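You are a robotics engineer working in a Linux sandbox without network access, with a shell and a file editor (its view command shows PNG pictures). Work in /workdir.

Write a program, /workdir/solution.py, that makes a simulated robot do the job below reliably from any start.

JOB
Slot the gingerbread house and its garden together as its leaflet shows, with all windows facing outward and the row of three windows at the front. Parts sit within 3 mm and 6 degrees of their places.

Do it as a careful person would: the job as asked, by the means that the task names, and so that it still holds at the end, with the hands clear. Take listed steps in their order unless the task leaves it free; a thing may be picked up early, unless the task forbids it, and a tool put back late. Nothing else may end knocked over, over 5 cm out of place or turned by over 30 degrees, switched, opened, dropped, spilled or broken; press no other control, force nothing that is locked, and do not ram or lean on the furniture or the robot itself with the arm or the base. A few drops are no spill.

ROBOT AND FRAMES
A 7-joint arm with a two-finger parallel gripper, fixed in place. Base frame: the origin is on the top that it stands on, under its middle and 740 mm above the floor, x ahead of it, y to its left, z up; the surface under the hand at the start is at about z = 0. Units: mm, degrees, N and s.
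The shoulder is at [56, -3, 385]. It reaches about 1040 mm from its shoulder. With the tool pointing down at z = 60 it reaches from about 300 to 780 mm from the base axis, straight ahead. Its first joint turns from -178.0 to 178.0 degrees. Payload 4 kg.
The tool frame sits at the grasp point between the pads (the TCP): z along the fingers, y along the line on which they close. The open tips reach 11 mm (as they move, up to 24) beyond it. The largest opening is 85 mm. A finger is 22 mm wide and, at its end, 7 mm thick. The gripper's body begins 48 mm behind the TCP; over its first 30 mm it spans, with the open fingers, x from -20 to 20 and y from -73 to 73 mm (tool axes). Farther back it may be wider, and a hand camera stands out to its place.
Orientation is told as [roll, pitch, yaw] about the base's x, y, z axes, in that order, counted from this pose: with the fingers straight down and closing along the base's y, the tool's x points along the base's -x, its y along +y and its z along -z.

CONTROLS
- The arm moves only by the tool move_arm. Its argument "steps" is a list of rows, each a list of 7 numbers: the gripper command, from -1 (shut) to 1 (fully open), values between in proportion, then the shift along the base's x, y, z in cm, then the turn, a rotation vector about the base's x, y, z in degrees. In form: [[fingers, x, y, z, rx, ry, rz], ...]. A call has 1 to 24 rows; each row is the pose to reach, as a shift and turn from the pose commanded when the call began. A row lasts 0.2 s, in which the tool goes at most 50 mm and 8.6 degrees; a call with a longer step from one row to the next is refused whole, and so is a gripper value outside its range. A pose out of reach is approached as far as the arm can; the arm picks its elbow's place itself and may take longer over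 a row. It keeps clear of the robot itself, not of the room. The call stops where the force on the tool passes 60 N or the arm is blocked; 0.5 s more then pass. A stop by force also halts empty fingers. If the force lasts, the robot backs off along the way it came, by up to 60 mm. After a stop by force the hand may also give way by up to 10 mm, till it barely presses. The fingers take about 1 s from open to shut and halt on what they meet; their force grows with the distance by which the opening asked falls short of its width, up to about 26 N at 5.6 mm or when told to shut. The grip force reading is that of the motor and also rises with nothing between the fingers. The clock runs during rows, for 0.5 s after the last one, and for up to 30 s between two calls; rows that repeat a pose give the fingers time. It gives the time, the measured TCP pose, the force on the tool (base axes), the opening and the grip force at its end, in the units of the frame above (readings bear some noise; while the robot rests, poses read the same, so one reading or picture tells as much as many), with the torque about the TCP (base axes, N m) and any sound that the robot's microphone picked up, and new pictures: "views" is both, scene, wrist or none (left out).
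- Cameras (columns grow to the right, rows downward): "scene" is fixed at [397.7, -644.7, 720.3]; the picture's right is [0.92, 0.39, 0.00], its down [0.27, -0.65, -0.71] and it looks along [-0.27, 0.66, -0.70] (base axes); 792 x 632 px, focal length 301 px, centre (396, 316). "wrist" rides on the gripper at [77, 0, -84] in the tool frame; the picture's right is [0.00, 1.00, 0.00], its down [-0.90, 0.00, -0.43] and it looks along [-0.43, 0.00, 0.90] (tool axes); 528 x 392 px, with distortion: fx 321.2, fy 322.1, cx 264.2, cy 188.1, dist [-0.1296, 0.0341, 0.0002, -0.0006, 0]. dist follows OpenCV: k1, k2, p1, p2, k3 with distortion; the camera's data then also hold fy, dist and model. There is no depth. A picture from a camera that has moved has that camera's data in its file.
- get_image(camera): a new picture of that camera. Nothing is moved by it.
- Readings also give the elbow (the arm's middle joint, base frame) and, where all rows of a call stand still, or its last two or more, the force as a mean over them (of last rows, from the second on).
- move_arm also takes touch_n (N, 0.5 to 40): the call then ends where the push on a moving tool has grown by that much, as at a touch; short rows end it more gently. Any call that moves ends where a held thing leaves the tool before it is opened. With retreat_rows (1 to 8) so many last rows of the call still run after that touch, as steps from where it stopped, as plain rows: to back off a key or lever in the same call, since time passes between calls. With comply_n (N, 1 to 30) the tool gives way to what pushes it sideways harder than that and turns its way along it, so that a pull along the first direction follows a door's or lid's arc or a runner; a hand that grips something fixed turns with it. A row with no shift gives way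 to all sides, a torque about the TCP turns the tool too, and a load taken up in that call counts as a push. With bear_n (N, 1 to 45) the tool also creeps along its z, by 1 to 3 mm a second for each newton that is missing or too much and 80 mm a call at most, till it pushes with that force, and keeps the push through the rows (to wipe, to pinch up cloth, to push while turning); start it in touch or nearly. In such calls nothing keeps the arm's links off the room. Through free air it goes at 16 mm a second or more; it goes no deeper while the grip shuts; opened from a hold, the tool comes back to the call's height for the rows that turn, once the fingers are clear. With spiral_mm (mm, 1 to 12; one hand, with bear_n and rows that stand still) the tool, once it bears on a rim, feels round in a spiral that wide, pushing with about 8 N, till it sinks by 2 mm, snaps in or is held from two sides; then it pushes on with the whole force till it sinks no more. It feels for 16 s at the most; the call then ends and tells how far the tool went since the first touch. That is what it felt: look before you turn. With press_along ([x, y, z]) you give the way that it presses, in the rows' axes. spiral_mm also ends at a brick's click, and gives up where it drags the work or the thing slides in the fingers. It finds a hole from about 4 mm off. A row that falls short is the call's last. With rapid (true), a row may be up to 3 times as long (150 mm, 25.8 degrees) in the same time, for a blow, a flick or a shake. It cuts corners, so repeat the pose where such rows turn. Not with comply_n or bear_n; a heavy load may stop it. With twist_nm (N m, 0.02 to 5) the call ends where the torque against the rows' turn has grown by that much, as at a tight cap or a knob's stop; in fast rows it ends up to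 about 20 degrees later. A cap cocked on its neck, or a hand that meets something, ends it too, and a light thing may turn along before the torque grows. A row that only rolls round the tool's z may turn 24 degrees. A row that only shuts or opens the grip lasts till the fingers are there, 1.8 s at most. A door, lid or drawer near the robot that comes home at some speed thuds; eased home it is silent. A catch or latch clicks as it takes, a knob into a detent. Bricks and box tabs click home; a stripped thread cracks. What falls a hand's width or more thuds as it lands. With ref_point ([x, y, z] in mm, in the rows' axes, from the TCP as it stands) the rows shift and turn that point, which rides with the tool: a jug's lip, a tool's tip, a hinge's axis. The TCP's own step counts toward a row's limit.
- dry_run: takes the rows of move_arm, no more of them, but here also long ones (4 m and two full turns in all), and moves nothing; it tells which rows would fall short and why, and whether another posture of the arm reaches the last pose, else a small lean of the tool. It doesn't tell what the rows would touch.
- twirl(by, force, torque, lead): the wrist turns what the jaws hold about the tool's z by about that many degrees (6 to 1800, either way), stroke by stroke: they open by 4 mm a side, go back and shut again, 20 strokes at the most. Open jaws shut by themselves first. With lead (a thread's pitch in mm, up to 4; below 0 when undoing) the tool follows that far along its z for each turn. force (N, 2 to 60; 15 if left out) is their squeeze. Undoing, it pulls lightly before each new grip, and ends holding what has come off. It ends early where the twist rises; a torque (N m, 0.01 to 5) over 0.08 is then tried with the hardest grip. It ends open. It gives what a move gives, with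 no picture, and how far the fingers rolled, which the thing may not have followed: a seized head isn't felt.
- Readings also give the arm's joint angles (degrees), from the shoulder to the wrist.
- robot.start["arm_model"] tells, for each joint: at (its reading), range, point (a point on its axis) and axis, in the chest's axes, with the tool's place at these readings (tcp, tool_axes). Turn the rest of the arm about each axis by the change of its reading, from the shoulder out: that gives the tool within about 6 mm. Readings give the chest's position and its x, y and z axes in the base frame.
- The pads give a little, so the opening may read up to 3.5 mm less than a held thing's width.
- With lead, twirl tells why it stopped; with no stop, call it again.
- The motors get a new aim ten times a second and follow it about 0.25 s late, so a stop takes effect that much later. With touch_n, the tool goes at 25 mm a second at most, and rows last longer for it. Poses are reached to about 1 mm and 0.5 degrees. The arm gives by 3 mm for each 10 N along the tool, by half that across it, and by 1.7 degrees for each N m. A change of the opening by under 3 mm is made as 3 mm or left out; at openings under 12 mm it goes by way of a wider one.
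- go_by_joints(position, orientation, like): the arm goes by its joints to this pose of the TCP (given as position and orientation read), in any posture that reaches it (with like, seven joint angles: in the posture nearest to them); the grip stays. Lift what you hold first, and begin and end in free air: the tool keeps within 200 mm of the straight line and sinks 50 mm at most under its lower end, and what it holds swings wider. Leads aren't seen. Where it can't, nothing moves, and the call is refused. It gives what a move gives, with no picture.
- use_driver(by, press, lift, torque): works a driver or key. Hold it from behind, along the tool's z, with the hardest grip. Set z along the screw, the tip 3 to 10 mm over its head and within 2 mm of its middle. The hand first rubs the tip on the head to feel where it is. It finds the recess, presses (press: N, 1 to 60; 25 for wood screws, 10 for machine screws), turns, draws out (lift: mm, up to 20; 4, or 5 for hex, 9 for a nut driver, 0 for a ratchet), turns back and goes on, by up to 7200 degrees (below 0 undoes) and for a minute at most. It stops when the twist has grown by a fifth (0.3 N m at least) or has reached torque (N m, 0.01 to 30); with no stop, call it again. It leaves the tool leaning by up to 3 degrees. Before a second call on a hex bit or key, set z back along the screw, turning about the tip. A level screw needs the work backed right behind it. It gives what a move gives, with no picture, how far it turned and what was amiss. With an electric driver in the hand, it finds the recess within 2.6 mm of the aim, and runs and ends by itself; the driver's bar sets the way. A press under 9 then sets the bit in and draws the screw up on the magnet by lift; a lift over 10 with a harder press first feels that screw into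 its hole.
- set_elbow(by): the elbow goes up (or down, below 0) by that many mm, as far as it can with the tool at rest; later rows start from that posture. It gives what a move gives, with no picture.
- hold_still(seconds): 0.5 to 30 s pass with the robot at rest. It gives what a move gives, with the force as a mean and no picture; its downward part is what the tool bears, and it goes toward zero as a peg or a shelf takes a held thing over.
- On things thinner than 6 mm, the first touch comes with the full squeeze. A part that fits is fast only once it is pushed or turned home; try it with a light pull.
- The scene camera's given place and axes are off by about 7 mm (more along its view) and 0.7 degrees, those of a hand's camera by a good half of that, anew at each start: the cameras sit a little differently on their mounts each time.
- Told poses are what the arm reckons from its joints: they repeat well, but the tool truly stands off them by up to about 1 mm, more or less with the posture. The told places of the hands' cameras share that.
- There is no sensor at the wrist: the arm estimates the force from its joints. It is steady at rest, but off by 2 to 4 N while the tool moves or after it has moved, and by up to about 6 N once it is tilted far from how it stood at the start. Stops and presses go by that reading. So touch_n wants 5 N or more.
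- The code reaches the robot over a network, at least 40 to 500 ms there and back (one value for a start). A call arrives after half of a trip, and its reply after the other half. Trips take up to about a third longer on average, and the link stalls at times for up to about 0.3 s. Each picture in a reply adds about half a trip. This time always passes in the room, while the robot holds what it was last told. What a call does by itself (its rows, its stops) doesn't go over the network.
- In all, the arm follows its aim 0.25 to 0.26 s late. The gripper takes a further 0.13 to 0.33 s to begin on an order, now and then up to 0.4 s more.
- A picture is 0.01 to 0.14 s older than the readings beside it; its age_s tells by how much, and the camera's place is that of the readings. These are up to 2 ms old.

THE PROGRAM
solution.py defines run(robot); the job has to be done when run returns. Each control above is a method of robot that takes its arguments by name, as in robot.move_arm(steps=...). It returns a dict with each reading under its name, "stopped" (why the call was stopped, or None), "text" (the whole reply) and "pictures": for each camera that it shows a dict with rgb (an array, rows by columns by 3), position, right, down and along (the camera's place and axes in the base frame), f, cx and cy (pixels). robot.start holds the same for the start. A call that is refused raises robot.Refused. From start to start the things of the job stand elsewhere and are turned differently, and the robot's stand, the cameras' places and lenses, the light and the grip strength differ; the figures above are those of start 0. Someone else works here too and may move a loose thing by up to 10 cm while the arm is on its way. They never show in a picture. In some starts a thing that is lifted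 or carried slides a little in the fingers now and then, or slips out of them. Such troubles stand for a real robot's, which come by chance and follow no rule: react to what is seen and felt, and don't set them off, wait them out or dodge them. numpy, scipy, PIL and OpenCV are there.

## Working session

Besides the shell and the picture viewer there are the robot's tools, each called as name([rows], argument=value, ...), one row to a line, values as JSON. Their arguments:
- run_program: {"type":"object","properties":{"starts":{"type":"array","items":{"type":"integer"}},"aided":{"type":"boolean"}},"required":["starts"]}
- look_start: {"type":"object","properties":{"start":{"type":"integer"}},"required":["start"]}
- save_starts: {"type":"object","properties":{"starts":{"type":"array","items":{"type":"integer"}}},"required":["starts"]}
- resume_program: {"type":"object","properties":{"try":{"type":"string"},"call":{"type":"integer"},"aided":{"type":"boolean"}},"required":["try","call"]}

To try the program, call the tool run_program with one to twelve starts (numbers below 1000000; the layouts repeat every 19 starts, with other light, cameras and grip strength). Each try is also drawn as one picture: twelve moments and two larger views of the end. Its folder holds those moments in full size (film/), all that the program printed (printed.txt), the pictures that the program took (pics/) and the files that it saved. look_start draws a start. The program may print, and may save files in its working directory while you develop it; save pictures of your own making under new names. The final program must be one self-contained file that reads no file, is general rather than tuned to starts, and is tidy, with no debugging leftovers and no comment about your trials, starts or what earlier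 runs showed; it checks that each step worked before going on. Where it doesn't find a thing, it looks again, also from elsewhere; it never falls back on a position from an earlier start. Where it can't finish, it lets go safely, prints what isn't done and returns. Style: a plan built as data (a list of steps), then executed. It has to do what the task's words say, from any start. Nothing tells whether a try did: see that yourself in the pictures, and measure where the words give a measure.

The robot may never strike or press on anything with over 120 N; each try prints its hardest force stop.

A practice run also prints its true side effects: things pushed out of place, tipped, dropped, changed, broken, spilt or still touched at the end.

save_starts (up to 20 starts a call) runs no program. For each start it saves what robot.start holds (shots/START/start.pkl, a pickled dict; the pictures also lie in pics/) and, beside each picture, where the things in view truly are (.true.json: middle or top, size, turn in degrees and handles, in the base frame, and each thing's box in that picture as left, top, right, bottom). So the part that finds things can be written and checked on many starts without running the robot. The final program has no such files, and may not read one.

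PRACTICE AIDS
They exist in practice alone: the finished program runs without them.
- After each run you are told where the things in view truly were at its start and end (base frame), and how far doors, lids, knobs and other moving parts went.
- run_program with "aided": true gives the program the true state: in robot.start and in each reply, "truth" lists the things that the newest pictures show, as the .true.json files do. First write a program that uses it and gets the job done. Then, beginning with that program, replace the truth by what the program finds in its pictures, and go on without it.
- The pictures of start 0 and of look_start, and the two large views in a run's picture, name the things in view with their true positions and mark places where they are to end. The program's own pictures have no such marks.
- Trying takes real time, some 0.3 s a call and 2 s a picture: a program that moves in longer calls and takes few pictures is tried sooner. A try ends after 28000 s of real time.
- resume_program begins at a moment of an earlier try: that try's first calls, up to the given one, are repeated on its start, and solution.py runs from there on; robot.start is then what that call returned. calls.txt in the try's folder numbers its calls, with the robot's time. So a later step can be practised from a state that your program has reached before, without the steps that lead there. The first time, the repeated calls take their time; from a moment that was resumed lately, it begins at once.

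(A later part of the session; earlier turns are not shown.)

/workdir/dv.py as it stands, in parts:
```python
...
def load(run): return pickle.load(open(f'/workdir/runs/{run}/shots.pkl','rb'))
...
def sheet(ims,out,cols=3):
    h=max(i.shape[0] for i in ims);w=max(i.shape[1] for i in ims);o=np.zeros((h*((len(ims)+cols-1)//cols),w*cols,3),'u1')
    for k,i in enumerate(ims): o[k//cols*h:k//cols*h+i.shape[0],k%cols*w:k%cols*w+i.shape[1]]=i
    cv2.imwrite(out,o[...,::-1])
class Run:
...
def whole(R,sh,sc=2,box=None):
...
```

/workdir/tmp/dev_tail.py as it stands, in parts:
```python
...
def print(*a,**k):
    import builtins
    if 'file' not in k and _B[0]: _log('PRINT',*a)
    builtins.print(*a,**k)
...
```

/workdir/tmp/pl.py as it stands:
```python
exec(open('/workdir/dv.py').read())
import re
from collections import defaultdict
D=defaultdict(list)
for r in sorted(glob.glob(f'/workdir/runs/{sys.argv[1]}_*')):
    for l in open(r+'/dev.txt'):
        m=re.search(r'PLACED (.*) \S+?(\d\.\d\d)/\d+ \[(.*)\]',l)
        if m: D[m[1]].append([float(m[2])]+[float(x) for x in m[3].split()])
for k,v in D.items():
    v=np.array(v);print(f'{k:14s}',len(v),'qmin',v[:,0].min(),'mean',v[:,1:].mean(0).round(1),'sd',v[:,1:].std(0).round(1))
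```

```bash
cd /workdir; tail -5 runs/019_start4/dev.txt; grep -n "search rack\|search gable\|search front\|search back" runs/019_start{4,10,9,3}/dev.txt | cut -c1-200; python tmp/pl.py 019
```

```text
[68|19|126] search gable 0.19[134,-325,-149] 0.16[103,-341,-148] 0.15[99,-345,31] 0.5s
[77|21|147]   refused go_by_joints it found no way there; nothing moved
[129|37|240] search gable 0.15[81,-355,31] 0.12[112,-338,29] 0.09[171,-209,-156] 0.7s
[129|37|240] PRINT Not done: bay window, door, left gable, right gable, back wall, front wall, back roof, front roof, left stack, right stack, left pot, right pot, trunk, crown, left railing, right railing, pillar box, lamp post (a gable is nowhere to be seen)
[129|37|240] PRINT placed 0 calls 129 pics 38 sim 239.9 real 227 cpu 14
runs/019_start4/dev.txt:9:[68|19|126] search rack 0.43[153,-376,-149] 0.42[153,-376,31] 0.15[164,-391,121] 3.8s
runs/019_start4/dev.txt:11:[68|19|126] search gable 0.19[134,-325,-149] 0.16[103,-341,-148] 0.15[99,-345,31] 0.5s
runs/019_start4/dev.txt:13:[129|37|240] search gable 0.15[81,-355,31] 0.12[112,-338,29] 0.09[171,-209,-156] 0.7s
runs/019_start10/dev.txt:6:[66|19|133] search rack 0.55[392,-64,86] 0.46[392,-63,-94] 0.14[389,-114,86] 4.0s
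runs/019_start10/dev.txt:8:[66|19|133] search gable 0.80[269,24,86] 0.80[269,24,-94] 0.77[258,-131,-95] 0.5s
runs/019_start10/dev.txt:9:[66|19|133] search gable 0.78[258,-131,-95] 0.76[257,-132,85] 0.33[355,-52,86] 0.5s
runs/019_start10/dev.txt:10:[66|19|133] search front_wall 0.74[364,18,-94] 0.72[349,-141,86] 0.45[350,-141,-94] 0.6s
runs/019_start10/dev.txt:11:[66|19|133] search back_wall 0.57[351,-141,-94] 0.60[352,-141,85] 0.48[354,-102,-94] 0.5s
runs/019_start10/dev.txt:168:[262|103|568] search front_wall 0.02[356,-3,85] 0.03[357,-107,86] 0.03[354,-44,88] 0.2s
runs/019_start10/dev.txt:169:[265|104|577] search front_wall 0.05[363,33,86] 0.04[356,-108,86] 0.03[353,-41,85] 0.3s
runs/019_start10/dev.txt:170:[269|105|594] search front_wall 0.05[363,10,85] 0.07[363,17,-92] 0.06[359,-22,85] 0.4s
runs/019_start10/dev.txt:171:[329|123|717] search front_wall 0.14[371,16,91] 0.09[365,17,-93] 0.05[368,55,96] 0.7s
runs/019_start10/dev.txt:173:[333|124|724] search front_wall 0.03[367,-55,-101] 0.02[361,39,89] 0.02[354,-39,88] 0.2s
runs/019_start10/dev.txt:174:[336|125|733] search front_wall 0.07[363,30,86] 0.03[356,-14,83] 0.06[363,24,-94] 0.3s
runs/019_start10/dev.txt:175:[340|126|750] search front_wall 0.05[362,-1,85] 0.07[364,18,-92] 0.04[364,41,86] 0.5s
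runs/019_start10/dev.txt:176:[400|144|873] search front_wall 0.09[364,14,86] 0.10[365,16,-94] 0.06[366,59,97] 0.7s
runs/019_start10/dev.txt:179:[404|145|882] search front_wall 0.05[357,-7,83] 0.03[364,33,92] 0.03[357,-107,86] 0.2s
runs/019_start10/dev.txt:180:[407|146|890] search front_wall 0.05[360,31,89] 0.06[362,-8,-92] 0.05[359,1,85] 0.3s
runs/019_start10/dev.txt:181:[411|147|908] search front_wall 0.11[364,16,83] 0.05[355,-27,84] 0.05[364,44,87] 0.4s
runs/019_start10/dev.txt:182:[471|165|1030] search front_wall 0.50[364,17,-94] 0.08[363,13,86] 0.04[358,-11,85] 0.8s
runs/019_start10/dev.txt:185:[478|167|1042] search front_wall 0.05[353,-70,84] 0.03[358,-2,83] 0.03[363,33,91] 0.2s
runs/019_start10/dev.txt:186:[481|168|1051] search front_wall 0.04[355,-8,81] 0.05[360,60,87] 0.04[363,29,85] 0.3s
runs/019_start10/dev.txt:187:[485|169|1068] search front_wall 0.08[362,17,86] 0.08[364,17,-92] 0.04[354,-33,84] 0.5s
runs/019_start10/dev.txt:188:[545|187|1188] search front_wall 0.08[363,14,86] 0.09[366,16,-94] 0.07[363,57,92] 0.9s
runs/019_start9/dev.txt:6:[67|19|148] search rack 0.36[407,-58,95] 0.28[408,-58,94] 0.31[407,-56,-86] 4.2s
runs/019_start9/dev.txt:8:[67|19|148] search gable 0.63[271,10,95] 0.64[271,10,-85] 0.59[283,-145,-86] 0.5s
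runs/019_start9/dev.txt:9:[67|19|148] search gable 0.59[283,-145,-86] 0.56[283,-145,94] 0.15[367,-54,-89] 0.6s
runs/019_start9/dev.txt:10:[67|19|148] search front_wall 0.69[376,-141,95] 0.54[363,19,-85] 0.48[376,-141,-85] 0.7s
runs/019_start9/dev.txt:11:[67|19|148] search back_wall 0.72[363,20,94] 0.56[363,19,-86] 0.42[366,-40,-85] 0.7s
runs/019_start3/dev.txt:9:[65|19|124] search rack 0.16[440,114,145] 0.18[413,143,141] 0.18[415,138,-37] 4.0s
runs/019_start3/dev.txt:13:[122|37|237] search rack 0.39[409,139,144] 0.50[407,138,-35] 0.22[405,137,-125] 4.6s
runs/019_start3/dev.txt:15:[122|37|237] search gable 0.72[396,-13,-36] 0.70[270,78,144] 0.71[270,78,-36] 0.7s
runs/019_start3/dev.txt:16:[122|37|237] search gable 0.70[270,78,144] 0.72[270,78,-36] 0.15[426,81,145] 0.7s
runs/019_start3/dev.txt:17:[122|37|237] search front_wall 0.82[452,63,145] 0.64[322,154,-35] 0.41[452,63,-35] 0.7s
runs/019_start3/dev.txt:18:[122|37|237] search back_wall 0.80[322,154,145] 0.61[322,154,-35] 0.39[371,120,145] 0.7s
bay window     6 qmin 0.88 mean [-0.1 -1.8  0.4 -1.4  0.1  0.1] sd [0.2 0.2 0.2 0.4 0.1 0.3]
door           7 qmin 0.9 mean [ 0.2 -0.4  0.1 -0.2 -0.2  0.6] sd [0.2 0.2 0.2 0.3 0.1 0.6]
left gable     7 qmin 0.78 mean [-0.  -0.2 -0.1  0.1 -0.2 -0. ] sd [0.3 0.4 0.5 0.1 0.  0.4]
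right gable    7 qmin 0.66 mean [ 0.3 -0.2  0.  -0.2 -0.1  0. ] sd [0.4 0.3 0.6 0.1 0.1 0.3]
back wall      6 qmin 0.84 mean [-0.4 -0.2  0.3 -0.3 -0.   0.1] sd [0.6 0.6 0.4 0.2 0.3 0.3]
back roof      6 qmin 0.8 mean [-0.2 -0.7  0.9 -0.6 -0.1 -0.1] sd [0.4 0.3 0.3 0.5 0.2 0.1]
front roof     6 qmin 0.86 mean [ 0.1 -0.8  1.1 -1.1  0.2 -0.1] sd [0.6 0.2 0.4 0.1 0.1 0. ]
left stack     6 qmin 0.76 mean [ 0.8  0.6 -0.1  1.2 -0.3  0. ] sd [0.3 0.5 0.1 0.3 0.3 0.2]
right stack    6 qmin 0.71 mean [ 0.4  0.7 -0.   1.   0.1  0.1] sd [0.4 0.6 0.2 0.3 0.3 0.3]
left pot       6 qmin 0.89 mean [ 0.5 -0.2 -0.1 -0.   0.1 -0.1] sd [0.2 0.7 0.2 0.3 0.6 0.1]
right pot      6 qmin 0.76 mean [ 0.4  0.1 -0.1 -0.2  0.1  0. ] sd [0.6 0.4 0.1 0.3 0.6 0.1]
trunk          7 qmin 0.8 mean [-0.3  0.8 -0.9  0.1  0.1  0.1] sd [0.2 0.3 0.2 0.1 0.2 0.2]
front wall     5 qmin 0.63 mean [0.5 0.3 0.6 0.5 0.  0. ] sd [0.3 0.6 0.3 0.3 0.1 0.1]
crown          5 qmin 0.82 mean [ 0.1 -1.1  0.5 -0.8 -0.1  0.7] sd [0.2 0.3 0.4 0.2 0.3 0.5]
left railing   1 qmin 0.89 mean [-0.2 -0.8  0.9 -0.2 -0.6 -0.7] sd [0. 0. 0. 0. 0. 0.]
right railing  3 qmin 0.79 mean [ 0.4 -1.4  0.9 -0.9 -0.4  0.1] sd [0.2 0.1 0.2 0.2 0.3 0.1]
pillar box     3 qmin 0.96 mean [ 0.2 -1.4  1.1 -0.9 -0.1 -0.6] sd [0.2 0.1 0.2 0.1 0.2 0.2]
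```

View /workdir/runs/019_start6/film.png

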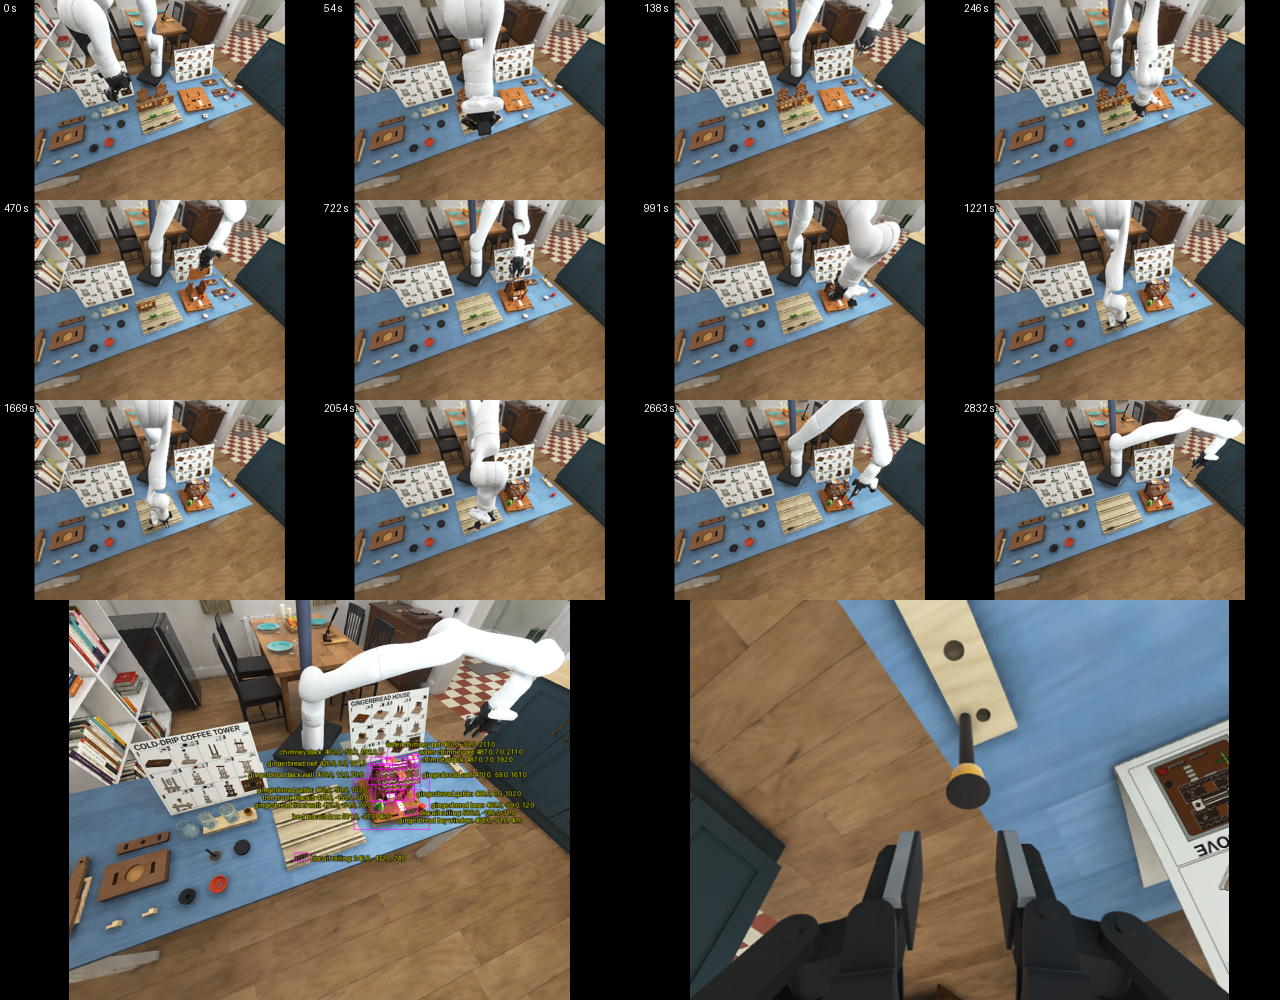

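```bash
cd /workdir; sed -n '/choose left railing/,$p' runs/019_start6/dev.txt | cut -c1-170 | head -120
```

```text
[520|230|1119] choose left railing [ 314.02 -398.31 -134.23] 2.5s
[523|231|1130]   track raili0.86/78 [-0.08  2.45  0.19  1.88  0.07  0.17]
[526|232|1148]   track raili0.86/89 [-0.25 -2.43 -0.55 -0.62  0.    0.03]
[527|233|1150]   track raili0.77/113 [ 0.26  0.05 -0.01 -0.79 -0.13 -0.17]
[534|233|1164]   squeeze 0.8 4.2 8.2 tilt 10 8
[535|234|1166]   held raili0.92/54 [-0.42 -0.18  0.18  0.55  0.27  0.25] F 4.5 h 16.3 Wz -0.3
[538|235|1170]   STOP move_arm stopped in row 7: the force on the tool changed by as much as was asked; the commanded pos [0.2, -0.2, -0.7] 8.2 4.6
[541|235|1176]   PUT BACK
[541|235|1176]   SHUNTED [ 315.84 -399.96 -134.05] 10.094416387999999
[544|236|1183]   track raili0.87/71 [-1.87 -0.95  0.29  0.5   0.13  0.06]
[544|236|1183] PRINT left railing: the hand has no room to take it and put it in
[544|236|1183] choose left railing [ 316.46 -397.96 -133.99] 2.5s
[547|237|1190]   track raili0.85/74 [-0.07  0.3   0.06  1.25  0.04  0.31]
[550|238|1209]   track raili0.84/121 [-0.11 -1.02 -0.38  0.64  0.21  0.3 ]
[551|239|1212]   track raili0.66/113 [ 0.24 -1.1   0.07 -0.97 -0.14 -0.32]
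[552|240|1213]   track raili0.62/111 [-0.16  1.45 -0.17  0.66 -0.15  0.02]
[553|241|1215]   track raili0.67/113 [ 0.32 -1.21  0.1  -0.86 -0.07 -0.32]
[560|241|1229]   squeeze 0.8 4.4 8.2 tilt 10 8
[561|242|1231]   held raili0.90/55 [-0.45 -0.63  0.26 -0.44  0.06  0.25] F 4.4 h 17.2 Wz -0.7
[567|243|1241]   PUT BACK
[567|243|1241]   SHUNTED [ 316.72 -398.11 -133.69] 11.963623627000004
[570|244|1248]   track raili0.85/75 [ 0.01  0.39  0.32  1.02  0.13 -0.65]
[570|244|1248] PRINT left railing: the hand has no room to take it and put it in
[570|244|1248] choose left railing [ 317.   -398.4  -134.34] 2.5s
[573|245|1255]   track raili0.83/78 [-0.17  0.69  0.29  1.57  0.04  0.29]
[576|246|1274]   track raili0.80/119 [ 0.01 -1.32 -0.45  0.54  0.11  0.07]
[577|247|1276]   track raili0.72/113 [ 0.26 -0.18  0.04  0.57  0.02  0.17]
[584|247|1291]   squeeze 0.8 4.6 8.2 tilt 10 8
[585|248|1293]   held raili0.90/50 [-0.53 -0.44  0.31 -0.51  0.23 -0.17] F 4.7 h 16.7 Wz -1.1
[588|249|1296]   STOP move_arm stopped in row 7: the force on the tool changed by as much as was asked; the commanded pos [-1.0, -1.0, 0.0] 8.2 5.3
[591|249|1302]   PUT BACK
[591|249|1302]   SHUNTED [ 317.61 -398.76 -134.05] 11.422992668999996
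[594|250|1310]   track raili0.83/78 [ 1.53 -1.99  0.48 -0.05  0.17 -0.35]
[594|250|1310] PRINT left railing: the hand has no room to take it and put it in
[594|250|1310] choose left railing [ 315.11 -398.48 -134.4 ] 2.5s
[597|251|1316]   track raili0.87/78 [-0.12  1.21  0.05  2.02  0.08  0.52]
[600|252|1336]   track raili0.85/121 [-0.07 -1.48 -0.37  0.76  0.1   0.3 ]
[601|253|1338]   track raili0.74/112 [ 0.19  0.42  0.09  0.96 -0.1  -0.31]
[608|253|1352]   squeeze 0.8 4.7 8.2 tilt 10 8
[609|254|1354]   held raili0.93/53 [-0.37 -0.27  0.1   0.29  0.17  0.22] F 4.8 h 16.2 Wz -0.8
[612|255|1358]   STOP move_arm stopped in row 7: the force on the tool changed by as much as was asked; the commanded pos [-0.4, -0.1, 0.3] 8.2 4.6
[615|255|1364]   PUT BACK
[615|255|1364]   SHUNTED [ 316.06 -399.23 -133.88] 11.747007792000005
[618|256|1371]   track raili0.09/75 [0.4  1.14 0.03 0.35 0.04 4.35]
[621|257|1376] search railing 0.48[331,-381,-130] 0.38[333,-384,40] 0.30[347,-371,28] 0.1s
[640|263|1408] search railing 0.62[331,-383,-134] 0.59[330,-383,46] 0.39[321,-393,46] 0.2s
[643|264|1416]   track raili0.31/75 [-1.51  0.03 -0.15 -0.89 -0.02 -7.8 ]
[646|265|1420] search railing 0.51[332,-383,-136] 0.37[333,-384,41] 0.31[347,-370,-150] 0.1s
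[668|272|1456] search railing 0.66[332,-382,-134] 0.59[331,-382,47] 0.45[319,-396,46] 0.2s
[671|273|1465]   track raili0.29/74 [-0.27  0.65 -0.08  1.52 -0.14 -2.98]
[674|274|1469] search railing 0.45[331,-382,34] 0.44[333,-383,-137] 0.38[343,-373,27] 0.1s
[692|280|1500] search railing 0.61[332,-382,-133] 0.57[330,-385,47] 0.40[315,-399,-135] 0.2s
[692|280|1500] PRINT left railing: the hand has no room to take it and put it in
[692|280|1500] choose left railing [ 331.55 -381.65 -133.14] 2.3s
[695|281|1512]   track raili0.30/74 [-0.01  1.11  0.01  1.45 -0.09 -2.72]
[698|282|1516] search railing 0.44[341,-373,30] 0.44[329,-382,36] 0.44[332,-383,-136] 0.1s
[716|288|1546] search railing 0.63[332,-382,-133] 0.52[330,-383,47] 0.40[320,-394,-134] 0.2s
[719|289|1555]   track raili0.33/74 [-0.18 -0.68  0.16 -0.36  0.01 -3.57]
[722|290|1559] search railing 0.50[340,-373,30] 0.45[330,-381,35] 0.44[333,-383,-137] 0.1s
[743|297|1594] search railing 0.60[332,-382,-133] 0.49[329,-385,47] 0.43[318,-395,-135] 0.2s
[746|298|1603]   track raili0.28/74 [ 0.12 -0.33  0.12 -0.39 -0.08 -4.91]
[749|299|1607] search railing 0.49[333,-383,-136] 0.41[331,-382,37] 0.29[347,-372,31] 0.1s
[767|305|1638] search railing 0.65[332,-382,-134] 0.65[331,-383,46] 0.42[322,-391,-133] 0.2s
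[771|306|1664]   track raili0.67/121 [ 1.5  -0.45  0.05  0.22 -0.2  -0.04]
[772|307|1666]   track raili0.50/114 [ 1.9  -0.01  0.2  -0.16  0.08 -0.88]
[773|308|1668]   track raili0.52/111 [ 0.3   1.19  0.37  0.3   0.12 -1.81]
[774|309|1669]   track raili0.55/113 [ 0.21  0.44  0.8   0.58  0.06 -2.14]
[775|309|1672]   squeeze 0.7 22.5 7.4 tilt 10 8
[776|310|1674]   held raili0.59/50 [-0.29 -0.34  0.3  -0.06  0.14 -0.09] F 22.6 h 17.2 Wz 0.0 best 0.61 [ -5.38   0.01  -3.19   0.26 -11.2   -0.48]
[782|311|1684]   PUT BACK
[782|311|1684]   SHUNTED [ 331.6  -381.99 -134.  ] 11.984285941999985
[785|312|1691]   track raili0.30/74 [-2.32  2.43 -0.42  1.01  0.07 -5.98]
[788|313|1695] search railing 0.39[333,-379,-144] 0.31[335,-381,41] 0.31[351,-368,31] 0.1s
[810|320|1730] search railing 0.63[334,-380,-133] 0.62[334,-380,47] 0.46[323,-391,45] 0.2s
[813|321|1739]   track raili0.29/71 [-0.56  0.13  0.02  0.11  0.02 -4.49]
[816|322|1743] search railing 0.47[333,-380,35] 0.38[333,-381,-142] 0.29[348,-369,30] 0.1s
[834|328|1773] search railing 0.59[334,-380,-133] 0.60[334,-380,47] 0.44[325,-390,-134] 0.2s
[837|329|1782]   track raili0.31/73 [-0.11  0.43  0.13  0.46  0.   -4.4 ]
[840|330|1786] search railing 0.43[333,-379,34] 0.41[335,-381,-136] 0.31[348,-371,32] 0.1s
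[856|335|1814] search railing 0.64[334,-380,-133] 0.46[332,-382,47] 0.42[321,-394,46] 0.2s
[856|335|1814] PRINT left railing: the hand has no room to take it and put it in
[856|335|1814] SKIP left railing the left railing wouldn't go in
[856|335|1814] PRINT SKIP left railing the left railing wouldn't go in
[856|335|1814] choose right railing [ 334.27 -379.78 -132.64] 1.8s
[859|336|1824]   track raili0.30/74 [-0.36  0.22 -0.23  1.14 -0.25 -3.05]
[862|337|1828] search railing 0.46[342,-371,31] 0.43[333,-379,34] 0.43[334,-381,-136] 0.1s
[881|343|1861] search railing 0.64[334,-380,-134] 0.60[334,-380,47] 0.39[344,-369,47] 0.2s
[884|344|1870]   track raili0.32/74 [-0.65 -0.82  0.15 -0.41 -0.1  -3.7 ]
[887|345|1873] search railing 0.41[329,-382,40] 0.38[333,-381,-136] 0.34[348,-369,29] 0.1s
[902|350|1901] search railing 0.63[334,-380,-133] 0.63[334,-380,47] 0.40[318,-396,-134] 0.2s
[905|351|1910]   track raili0.28/74 [-0.79  0.84 -0.06  1.54 -0.13 -2.76]
[908|352|1915] search railing 0.43[335,-381,-137] 0.39[330,-382,38] 0.29[323,-389,-132] 0.1s
[924|357|1943] search railing 0.62[333,-380,47] 0.58[333,-379,-133] 0.42[324,-390,-135] 0.2s
[927|358|1952]   track raili0.77/87 [-2.92 -0.17 -0.15  0.75  0.07 -0.48]
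[928|359|1954]   track raili0.54/92 [-1.34  0.18  1.03  0.03  0.09 -1.63]
[929|360|1956]   track raili0.42/100 [-1.39 -0.81  1.57  0.01  0.21  1.67]
[930|361|1957]   track raili0.54/95 [-1.66 -0.11  1.38  0.33  0.3   0.89]
[939|361|1976]   squeeze 0.9 4.6 7.4 tilt 40 8
[940|362|1978]  ! see_held it has slid in the fingers [('railing', 0.77), ('railing', 0.6), ('railing', 0.79), ('railing', 0.44), ('railing', 0.73)]
[940|362|1978] PRINT right railing: it has slid in the fingers
[946|363|1988]   PUT BACK
[946|363|1988] choose right railing [ 328.94 -385.43   47.09] 1.9s
[949|364|1997]   track raili0.28/74 [ 2.19 -1.89  0.07 -0.5  -0.   -5.03]
[952|365|2001] search railing 0.45[331,-384,-135] 0.32[332,-385,42] 0.30[317,-397,64] 0.1s
[973|372|2035] search railing 0.64[330,-384,-133] 0.64[331,-384,47] 0.45[320,-394,46] 0.2s
[976|373|2044]   track raili0.29/72 [-1.09  0.38  0.03  0.55 -0.07 -3.21]
[979|374|2048] search railing 0.49[330,-383,35] 0.42[331,-384,-135] 0.31[345,-372,34] 0.1s
[998|380|2080] search railing 0.63[331,-383,47] 0.48[329,-386,-133] 0.46[320,-393,-133] 0.2s
[1001|381|2088]   track raili0.24/73 [-0.41 -1.36  0.03 -0.12 -0.09 -5.19]
[1004|382|2092] search railing 0.44[329,-383,35] 0.37[330,-385,-135] 0.30[344,-374,32] 0.1s
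[1025|389|2128] search railing 0.60[330,-384,-133] 0.59[330,-384,47] 0.43[320,-393,46] 0.2s
[1028|390|2138]   track raili0.75/89 [-0.95  0.32  0.42  0.52  0.23  0.82]
[1029|391|2140]   track raili0.44/98 [-1.16 -0.98  1.51 -0.08  0.19  0.64]
[1036|391|2155]   squeeze 0.8 3.5 7.4 tilt 40 8
[1037|392|2157]   held raili0.70/53 [ 0.04 -0.07  0.06  0.23  0.18 -0.57] F 3.7 h 18.1 Wz 0.6 best 0.77 [ 4.94 -0.01  2.19  0.44 -0.77 -0.74]
[1041|393|2165]   held raili0.81/53 [ 0.03 -0.05  0.02  0.47  0.15 -0.57] F 3.4 h 59.8 Wz 1.4
[1041|393|2165]   seat base0.96/287 off [ -0.42 -14.43  60.58   0.36   0.3   -0.53]
[1042|394|2167]   held raili0.64/53 [-0.03 -0.18 -0.01  0.17  0.11 -0.39] F 3.8 h 28.6 Wz 2.4 best 0.72 [ 3.73 -0.1   1.75  0.4  -0.23 -0.56]
[1042|394|2167]   seat base0.97/288 off [-0.32 -0.49 28.2  -0.59 -0.24  0.06]
[1043|395|2169]  ! see_held it has slid in the fingers [('railing', 0.31), ('railing', 0.76), ('railing', 0.55), ('railing', 0.37), ('railing', 0.4)]
```

```bash
cd /workdir; cat > tmp/a1.py <<'E'
exec(open('/workdir/dv.py').read())
R=Run('019_start6')
for sh in (250,251,254,255,256,257,263):
    print(sh,[(t['name'],t['centre'],t.get('turn'),t.get('tilt')) for t in R.S[sh].get('truth',[]) if 'rail' in t['name']])
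print(R.S[256]['truth'][0])
sheet([whole(R,s,1) for s in (250,253,254,256,264,309,361,362,395)],'tmp/o.png',3)
E
python tmp/a1.py
```

```text
250 [('biscuit railing', [245.0, -471.0, 24.0], None, 0), ('biscuit railing', [315.0, -399.0, 24.0], None, 0)]
251 [('biscuit railing', [245.0, -471.0, 24.0], None, 0), ('biscuit railing', [315.0, -399.0, 24.0], None, 0)]
254 [('biscuit railing', [245.0, -471.0, 24.0], None, 0), ('biscuit railing', [314.0, -398.0, 49.0], None, 1)]
255 [('biscuit railing', [245.0, -471.0, 24.0], None, 0), ('biscuit railing', [316.0, -399.0, 54.0], None, 0)]
256 [('biscuit railing', [245.0, -471.0, 24.0], None, 0), ('biscuit railing', [330.0, -384.0, 28.0], None, 46)]
257 [('biscuit railing', [245.0, -471.0, 24.0], None, 0), ('biscuit railing', [330.0, -384.0, 28.0], None, 46)]
263 [('biscuit railing', [245.0, -471.0, 24.0], None, 0), ('biscuit railing', [330.0, -384.0, 28.0], None, 46)]
{'name': 'gingerbread base', 'centre': [469.0, -59.0, 12.0], 'size': [254.0, 254.0, 24.0], 'yaw': 38.0, 'tilt': 0, 'foot_top_z': [0.0, 24.0]}
```

View /workdir/tmp/o.png

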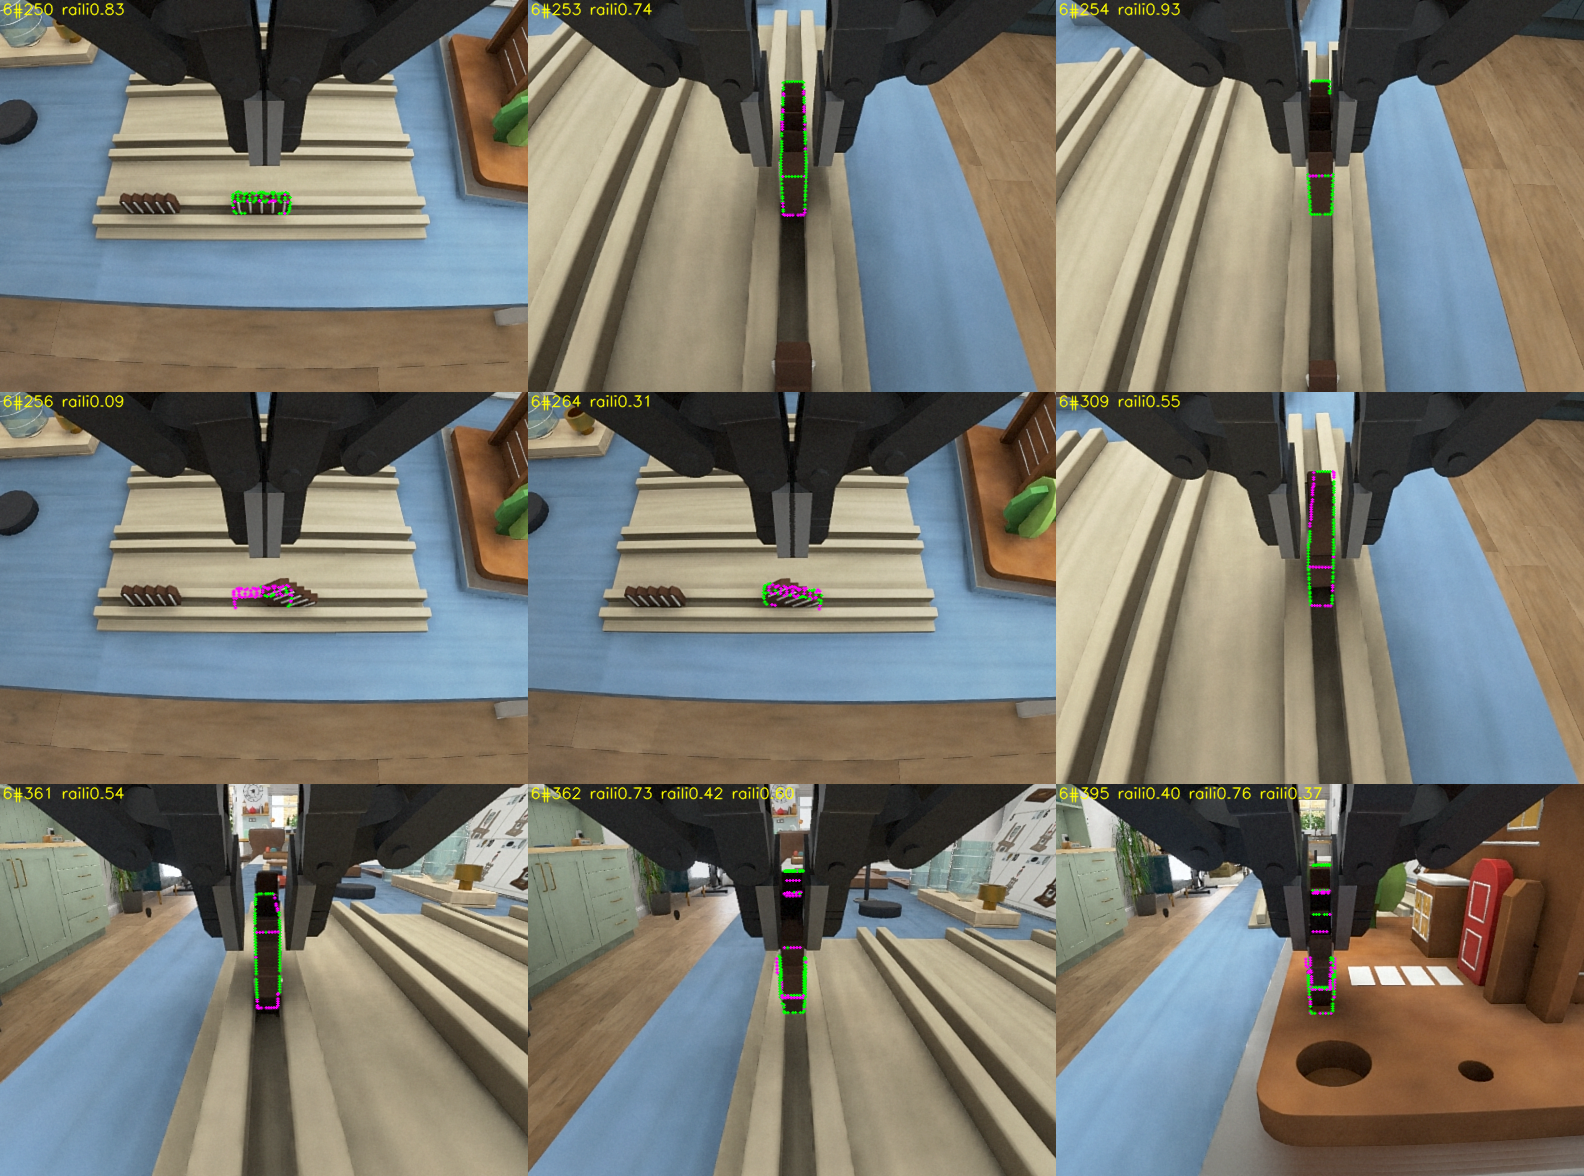

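```bash
cd /workdir; cat > tmp/a2.py <<'E'
import pickle,sys,numpy as np
np.set_printoptions(precision=2,suppress=True,linewidth=200)
L=pickle.load(open(f'/workdir/runs/{sys.argv[1]}/log.pkl','rb'))
for i in range(int(sys.argv[2]),int(sys.argv[3])):
    n,k,o=L[i];st=k.get('steps')
    print(i+1,n[:4],len(st) if st else '',np.array(st[-1]) if st else np.round(k.get('like')),'->',o['position'],o['orientation'],'w',o['width'],o['grasp_force'],o['wrist_force'],(o['stopped'] or '')[:200] if len(sys.argv)>4 else bool(o['stopped']))
E
python tmp/a2.py 019_start6 606 617 v;python tmp/a2.py 019_start6 561 567 v
```

```text
607 move 3 [-0.62  0.    0.    0.   -0.   -0.   -0.  ] -> [311.7, -401.0, 50.9] [-0.6, -10.4, 46.6] w 16.0 0.1 [-0.2, -1.2, -0.1] 
608 move 5 [-0.83  0.    0.    0.   -0.   -0.   -0.  ] -> [311.7, -401.0, 50.9] [-0.6, -10.4, 46.6] w 8.2 4.7 [-0.1, -1.2, 0.0] 
609 move 5 [-0.83 -0.03  0.03  2.5  -0.   -0.   -0.  ] -> [311.3, -400.6, 75.7] [-0.6, -10.3, 46.6] w 8.2 4.8 [-0.2, -0.3, -0.8] 
610 move 1 [-0.83 -0.    0.    3.   -0.    0.   -0.  ] -> [311.3, -400.3, 105.4] [-0.8, -10.3, 46.7] w 8.2 4.3 [0.1, 0.9, -0.6] 
611 go_b  [-64.  48.   0.  97. -16.  40. -57.] -> [313.1, -402.0, 105.9] [-0.1, -10.6, 46.0] w 8.2 4.7 [-1.0, 0.3, 0.0] 
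612 move 2 [-0.83 -0.    0.   -2.48  0.   -0.   -0.  ] -> [312.9, -402.1, 81.0] [0.0, -10.6, 45.9] w 8.2 4.7 [-0.2, -0.3, 1.0] 
613 move 7 [-0.83  0.    0.   -3.    0.    0.    0.  ] -> [313.0, -402.1, 59.5] [-0.1, -10.6, 46.0] w 8.2 4.6 [-0.4, -0.1, 0.3] stopped in row 7: the force on the tool changed by as much as was asked; the commanded pose now lies on the row's line, as far along as the tool got
614 move 4 [-0.62  0.    0.    0.    0.   -0.    0.  ] -> [313.1, -402.1, 59.7] [-0.1, -10.6, 46.0] w 15.6 0.2 [-0.5, -0.1, 0.4] 
615 move 5 [-0.62 -0.   -0.    6.5   0.   -0.    0.  ] -> [312.7, -402.5, 125.2] [-0.1, -10.6, 46.0] w 15.6 0.0 [0.4, -0.4, -0.2] 
616 move 1 [-1.  0. -0.  0.  0.  0.  0.] -> [312.6, -402.9, 125.5] [-0.1, -10.6, 46.0] w 0.0 29.2 [0.3, -0.4, -0.3] 
617 go_b  [-56.  39.   0.  89.  -1.  51.  13.] -> [349.1, -430.4, 206.9] [-0.5, 0.8, 136.5] w 0.0 29.1 [-0.1, -0.7, 0.4] 
562 move 1 [-0.83 -0.    0.    3.    0.    0.    0.  ] -> [313.3, -400.8, 106.0] [-0.4, -9.7, 46.2] w 8.2 4.6 [0.8, -0.4, 0.3] 
563 go_b  [-64.  48.   0.  98. -15.  39. -58.] -> [313.5, -401.7, 105.8] [0.1, -9.9, 46.2] w 8.2 4.3 [-0.5, -1.3, 0.8] 
564 move 2 [-0.83  0.    0.   -2.54  0.    0.   -0.  ] -> [312.9, -400.8, 80.2] [0.2, -9.9, 46.3] w 8.2 4.6 [-0.3, -0.1, 1.1] 
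565 move 7 [-0.83  0.   -0.   -3.    0.    0.   -0.  ] -> [313.6, -401.2, 49.7] [0.2, -9.9, 46.2] w 8.2 4.4 [-1.0, -0.9, 0.7] 
566 move 4 [-0.62  0.    0.    0.   -0.    0.   -0.  ] -> [313.8, -401.1, 50.0] [0.1, -9.9, 46.2] w 15.6 0.1 [-1.0, -1.0, 0.8] 
567 move 5 [-0.62  0.    0.    6.5  -0.    0.   -0.  ] -> [313.3, -401.7, 115.4] [0.1, -9.8, 46.2] w 15.6 0.0 [0.6, -0.4, -0.2] 
```

```bash
cd /workdir; export OMP_NUM_THREADS=1; time python tmp/why.py 019_start6 "left railing" | head -24
```

```text
left railing from [ 314.02 -398.37 -134.22] to [ 511.95 -147.02   37.59]
1 -40 [ -79   67   79   36   64 -150] s0.7 gap7.9@0 | [ -1  72  63 -25  79 153] s0.8 gap1.1@8
1 -30 [ -75   61   87   33   53 -146] s0.7 gap7.8@0 | [ -4  65  75 -22  66 152] s0.8 gap1.1@8
1 -20 [ -70   57   93   27   42 -138] s0.7 gap7.9@0 | [ -8  59  85 -18  52 148] s0.7 gap1.1@8
1 -10 [ -64   54   98   18   33 -125] s0.6 gap7.8@0 | [-13  54  94 -13  39 140] s0.7 gap1.1@8
1 0 [ -58   52  101    0   26 -104] s0.5 gap7.8@0 | [-18  52 101   0  27 125] s0.6 gap1.1@8
1 10 [-51  52 103 -24  25 -75] s0.4 gap8.0@1 | [-24  50 107  27  19  93] s1.0 gap1.1@8
1 20 [-44  54 104 -43  30 -50] s0.3 gap8.1@0 | [-31  51 112  64  21  51] s0.6 gap1.1@8
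1 30 [-37  57 103 -54  38 -34] s0.2 gap7.9@0 | [-38  53 114  84  29  24] s0.6 gap0.0@6
1 40 [-31  61 100 -59  47 -25] s0.2 gap7.8@0 | [-45  58 115  90  39  10] s0.8 gap0.0@4
1 50 [-26  67  95 -60  57 -20] s0.1 gap1.0@11 | [-51  64 114  90  50   3] s0.8 gap0.0@4
-1 -40 [-31  61 100 -59  47 155] s0.8 gap7.8@1 | [ -45   58  115   90   39 -170] sinf gap0.0@5
-1 -30 [-37  57 103 -54  38 146] s0.7 gap7.9@1 | [ -38   53  114   84   29 -156] s1.2 gap0.0@7
-1 -20 [-44  54 104 -43  30 130] s0.7 gap8.1@1 | [ -31   51  112   64   21 -129] s1.0 gap1.1@9
-1 -10 [-51  52 103 -24  25 105] s0.5 gap8.0@0 | [-24  50 107  27  19 -87] s1.0 gap1.1@9
-1 0 [-58  52 101   0  26  76] s0.4 gap7.8@1 | [-18  52 101   0  27 -55] s0.3 gap1.1@9
-1 10 [-64  54  98  18  33  55] s0.3 gap7.8@1 | [-13  54  94 -13  39 -40] s0.2 gap1.1@9
-1 20 [-70  57  93  27  42  42] s0.2 gap7.9@1 | [ -8  59  85 -18  52 -32] s0.2 gap1.1@9
-1 30 [-75  61  87  33  53  34] s0.2 gap7.8@1 | [ -4  65  75 -22  66 -28] s0.2 gap1.1@9
-1 40 [-79  67  79  36  64  30] s0.2 gap7.9@1 | [ -1  72  63 -25  79 -27] s0.2 gap1.1@9
-1 50 [-83  74  71  38  76  28] s0.2 gap0.8@11 | [  1  80  50 -27  93 -27] s0.2 gap1.1@9
left railing from [ 244.37 -470.41 -134.38] to [ 511.95 -147.02   37.59]
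1 -40 [ -87   72   62   29   76 -147] s0.7 gap8.7@0 | [ -1  72  63 -25  79 153] s0.8 gap1.1@8
1 -30 [ -83   66   72   25   64 -144] s0.7 gap8.8@1 | [ -4  65  75 -22  66 152] s0.8 gap1.1@8
real	0m23.850s
user	0m23.552s
sys	0m0.352s
```

```bash
cd /workdir; sed -n '/choose lamp/,$p' runs/019_start6/dev.txt | cut -c1-190 | head -24;  sed -n '/choose lamp/,$p' runs/019_start8/dev.txt | cut -c1-190 | head -14; sed -n '/choose lamp/,$p' runs/019_start11/dev.txt | cut -c1-190 | head -14
```

```text
[1206|473|2505] choose lamp post [683.59 329.76 131.79] 0.1s
[1209|474|2511]   track lamp0.97/31 [ 0.84 -1.21  0.04 -0.65 -0.14  3.79]
[1212|475|2516]   track lamp0.97/62 [-1.22  0.03 -0.   -0.05 -0.05 -0.32]
[1213|476|2519]   track lamp0.76/113 [ 0.2   0.3   0.05  0.13  0.07 -0.24]
[1214|477|2520]   track lamp0.76/112 [-0.47 -0.1   0.03  0.1   0.13 -0.83]
[1223|477|2538]   squeeze 1.6 1.9 19.1 tilt 0 20.5
[1224|478|2540]   held lamp0.77/93 [-0.18 -0.41  0.26 -0.14 -0.08 -0.07] F 1.3 h 16.4 Wz 0.6
[1228|479|2550]   held lamp0.98/93 [-0.27 -0.37  0.39 -0.08  0.03 -0.05] F 1.4 h 44.9 Wz 0.8
[1228|479|2550]   seat base0.89/453 off [-0.05 -0.22 45.21  0.45 -0.09 -0.06]
[1229|480|2552]   held lamp0.90/93 [-0.31 -0.55  0.31 -0.21  0.04  0.03] F 2.2 h 14.2 Wz 0.7
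[1229|480|2552]   seat base0.87/473 off [ 0.49  0.08 14.33 -0.08  0.01 -0.  ]
[1230|481|2554]   held lamp0.87/88 [-1.28 -0.34  0.36 -0.13  0.62  0.12] F 1.7 h 8.5 Wz 2.5
[1231|482|2555]   held lamp0.82/92 [-1.33  0.46  1.3   0.1   0.32 -0.09] F 1.3 h 4.6 Wz 1.9
[1231|482|2555]   ENTER False
[1232|483|2558]   held lamp0.92/93 [-1.51 -1.5   0.56 -0.78  0.78  0.07] F 1.6 h 14.7 Wz 1.6
[1232|483|2558]   seat base0.89/472 off [-0.71 -0.82 14.62 -0.68  0.75  0.03]
[1233|484|2560]   held lamp0.95/94 [-1.51 -1.58  0.54 -0.83  0.78 -0.04] F 1.4 h 14.5 Wz 0.3
[1233|484|2560]   seat base0.89/473 off [-1.18 -0.12 14.44 -0.88  0.28 -0.09]
[1234|485|2562]   held lamp0.90/94 [-1.41 -1.79  0.59 -0.96  0.73 -0.04] F 1.1 h 13.9 Wz 0.3
[1234|485|2562]   seat base0.84/471 off [ 0.73  0.69 13.87 -0.13  0.06 -0.02]
[1235|486|2564]   held lamp0.95/94 [-1.38 -1.7   0.59 -0.9   0.7   0.02] F 1.3 h 14.2 Wz 0.7
[1235|486|2564]   seat base0.86/467 off [-0.4   0.28 14.12 -0.01  0.11  0.04]
[1236|487|2566]   held lamp0.90/97 [-1.95 -2.58  0.85 -1.51  1.   -0.07] F 1.3 h 8.9 Wz 3.2
[1237|488|2567]  ! see_held it has slid in the fingers [('lamp', 0.4), ('lamp', 0.88), ('lamp', 0.91), ('lamp', 0.83), ('lamp', 0.9)]
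[1093|404|2342] choose lamp post [ 179.88  687.17 -174.73] 0.1s
[1097|405|2350]   track lamp0.73/24 [ 0.01  1.63 -0.02  0.74 -0.03 -1.27]
[1100|406|2356]   track lamp0.91/53 [ 0.07  1.25 -0.08  1.03  0.68  1.23]
[1101|407|2359]   track lamp0.81/107 [ 0.92 -1.55  0.12  0.17 -0.05 -0.  ]
[1112|407|2382]   squeeze 1.7 1.4 19.2 tilt 1 20.5
[1113|408|2384]   held lamp0.81/90 [ 0.36 -0.46  0.02 -0.18 -0.25 -0.01] F 0.9 h 17.1 Wz -1.7
[1117|409|2393]   held lamp0.96/89 [ 0.11 -0.36  0.   -0.12 -0.07  0.02] F 1.2 h 44.5 Wz -0.4
[1117|409|2393]   seat base0.87/482 off [-0.01 -0.52 44.44  0.39  0.24  0.19]
[1118|410|2396]   held lamp0.91/89 [ 0.01 -0.31  0.03 -0.08  0.   -0.01] F 1.5 h 13.8 Wz 0.5
[1118|410|2396]   seat base0.87/483 off [-0.17 -0.38 13.98 -0.28 -0.14 -0.37]
[1119|411|2398]   held lamp0.87/90 [ 0.15 -0.44  0.07 -0.15 -0.08  0.08] F 1.4 h 15.5 Wz -1.5
[1119|411|2398]   seat base0.87/481 off [ 0.29 -0.41 15.32 -0.29 -0.24 -0.27]
[1120|412|2400]   held lamp0.95/90 [ 0.09 -0.39  0.14 -0.11 -0.04  0.06] F 1.5 h 13.9 Wz -0.1
[1120|412|2400]   seat base0.88/484 off [-0.14 -0.08 13.86 -0.22 -0.15 -0.28]
[1041|435|1968] choose lamp post [576.47 249.77 -37.36] 0.1s
[1045|436|1974]   track lamp0.88/46 [-0.48  1.06  0.02  1.21  0.1  14.57]
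[1048|437|1979]   track lamp0.94/61 [-1.35  0.09 -0.   -0.75 -0.26  0.29]
[1049|438|1981]   track lamp0.78/108 [-0.26  0.62  0.62 -0.37 -0.28 -0.92]
[1050|439|1982]   track lamp0.80/105 [ 0.21 -0.36  0.55 -0.5  -0.25 -0.16]
[1059|439|1998]   squeeze 1.6 1.5 19.2 tilt 0 20.5
[1060|440|1999]   held lamp0.70/91 [-0.28 -0.01  1.07 -0.81 -0.36 -0.08] F 1.7 h 16.8 Wz 0.6 best 0.72 [-0.25 -0.05  0.81 -0.97 -0.47 -0.11]
[1063|441|2006]   held lamp0.87/90 [-0.41  0.16  1.03 -0.69 -0.22 -0.09] F 1.5 h 45.7 Wz 0.2
[1063|441|2006]   seat base0.78/305 off [ 0.01 -0.53 46.71 -0.66 -0.68 -0.35]
[1064|442|2008]   held lamp0.78/92 [ 0.11 -1.39  1.25 -1.59 -0.53  0.02] F 0.9 h 14.9 Wz 0.5
[1064|442|2008]   seat base0.77/281 off [ 0.59 -1.44 14.29 -0.66 -0.32  0.4 ]
[1065|443|2009]   held lamp0.75/92 [-0.46 -0.19  1.03 -0.93 -0.17 -0.09] F 1.4 h 14.0 Wz 1.6
[1065|443|2009]   seat base0.80/306 off [-1.06  1.56 14.22 -0.   -0.01  0.23]
[1066|444|2011]   held lamp0.76/91 [-0.54  0.18  0.99 -0.7  -0.13 -0.03] F 0.6 h 14.3 Wz -0.1
```

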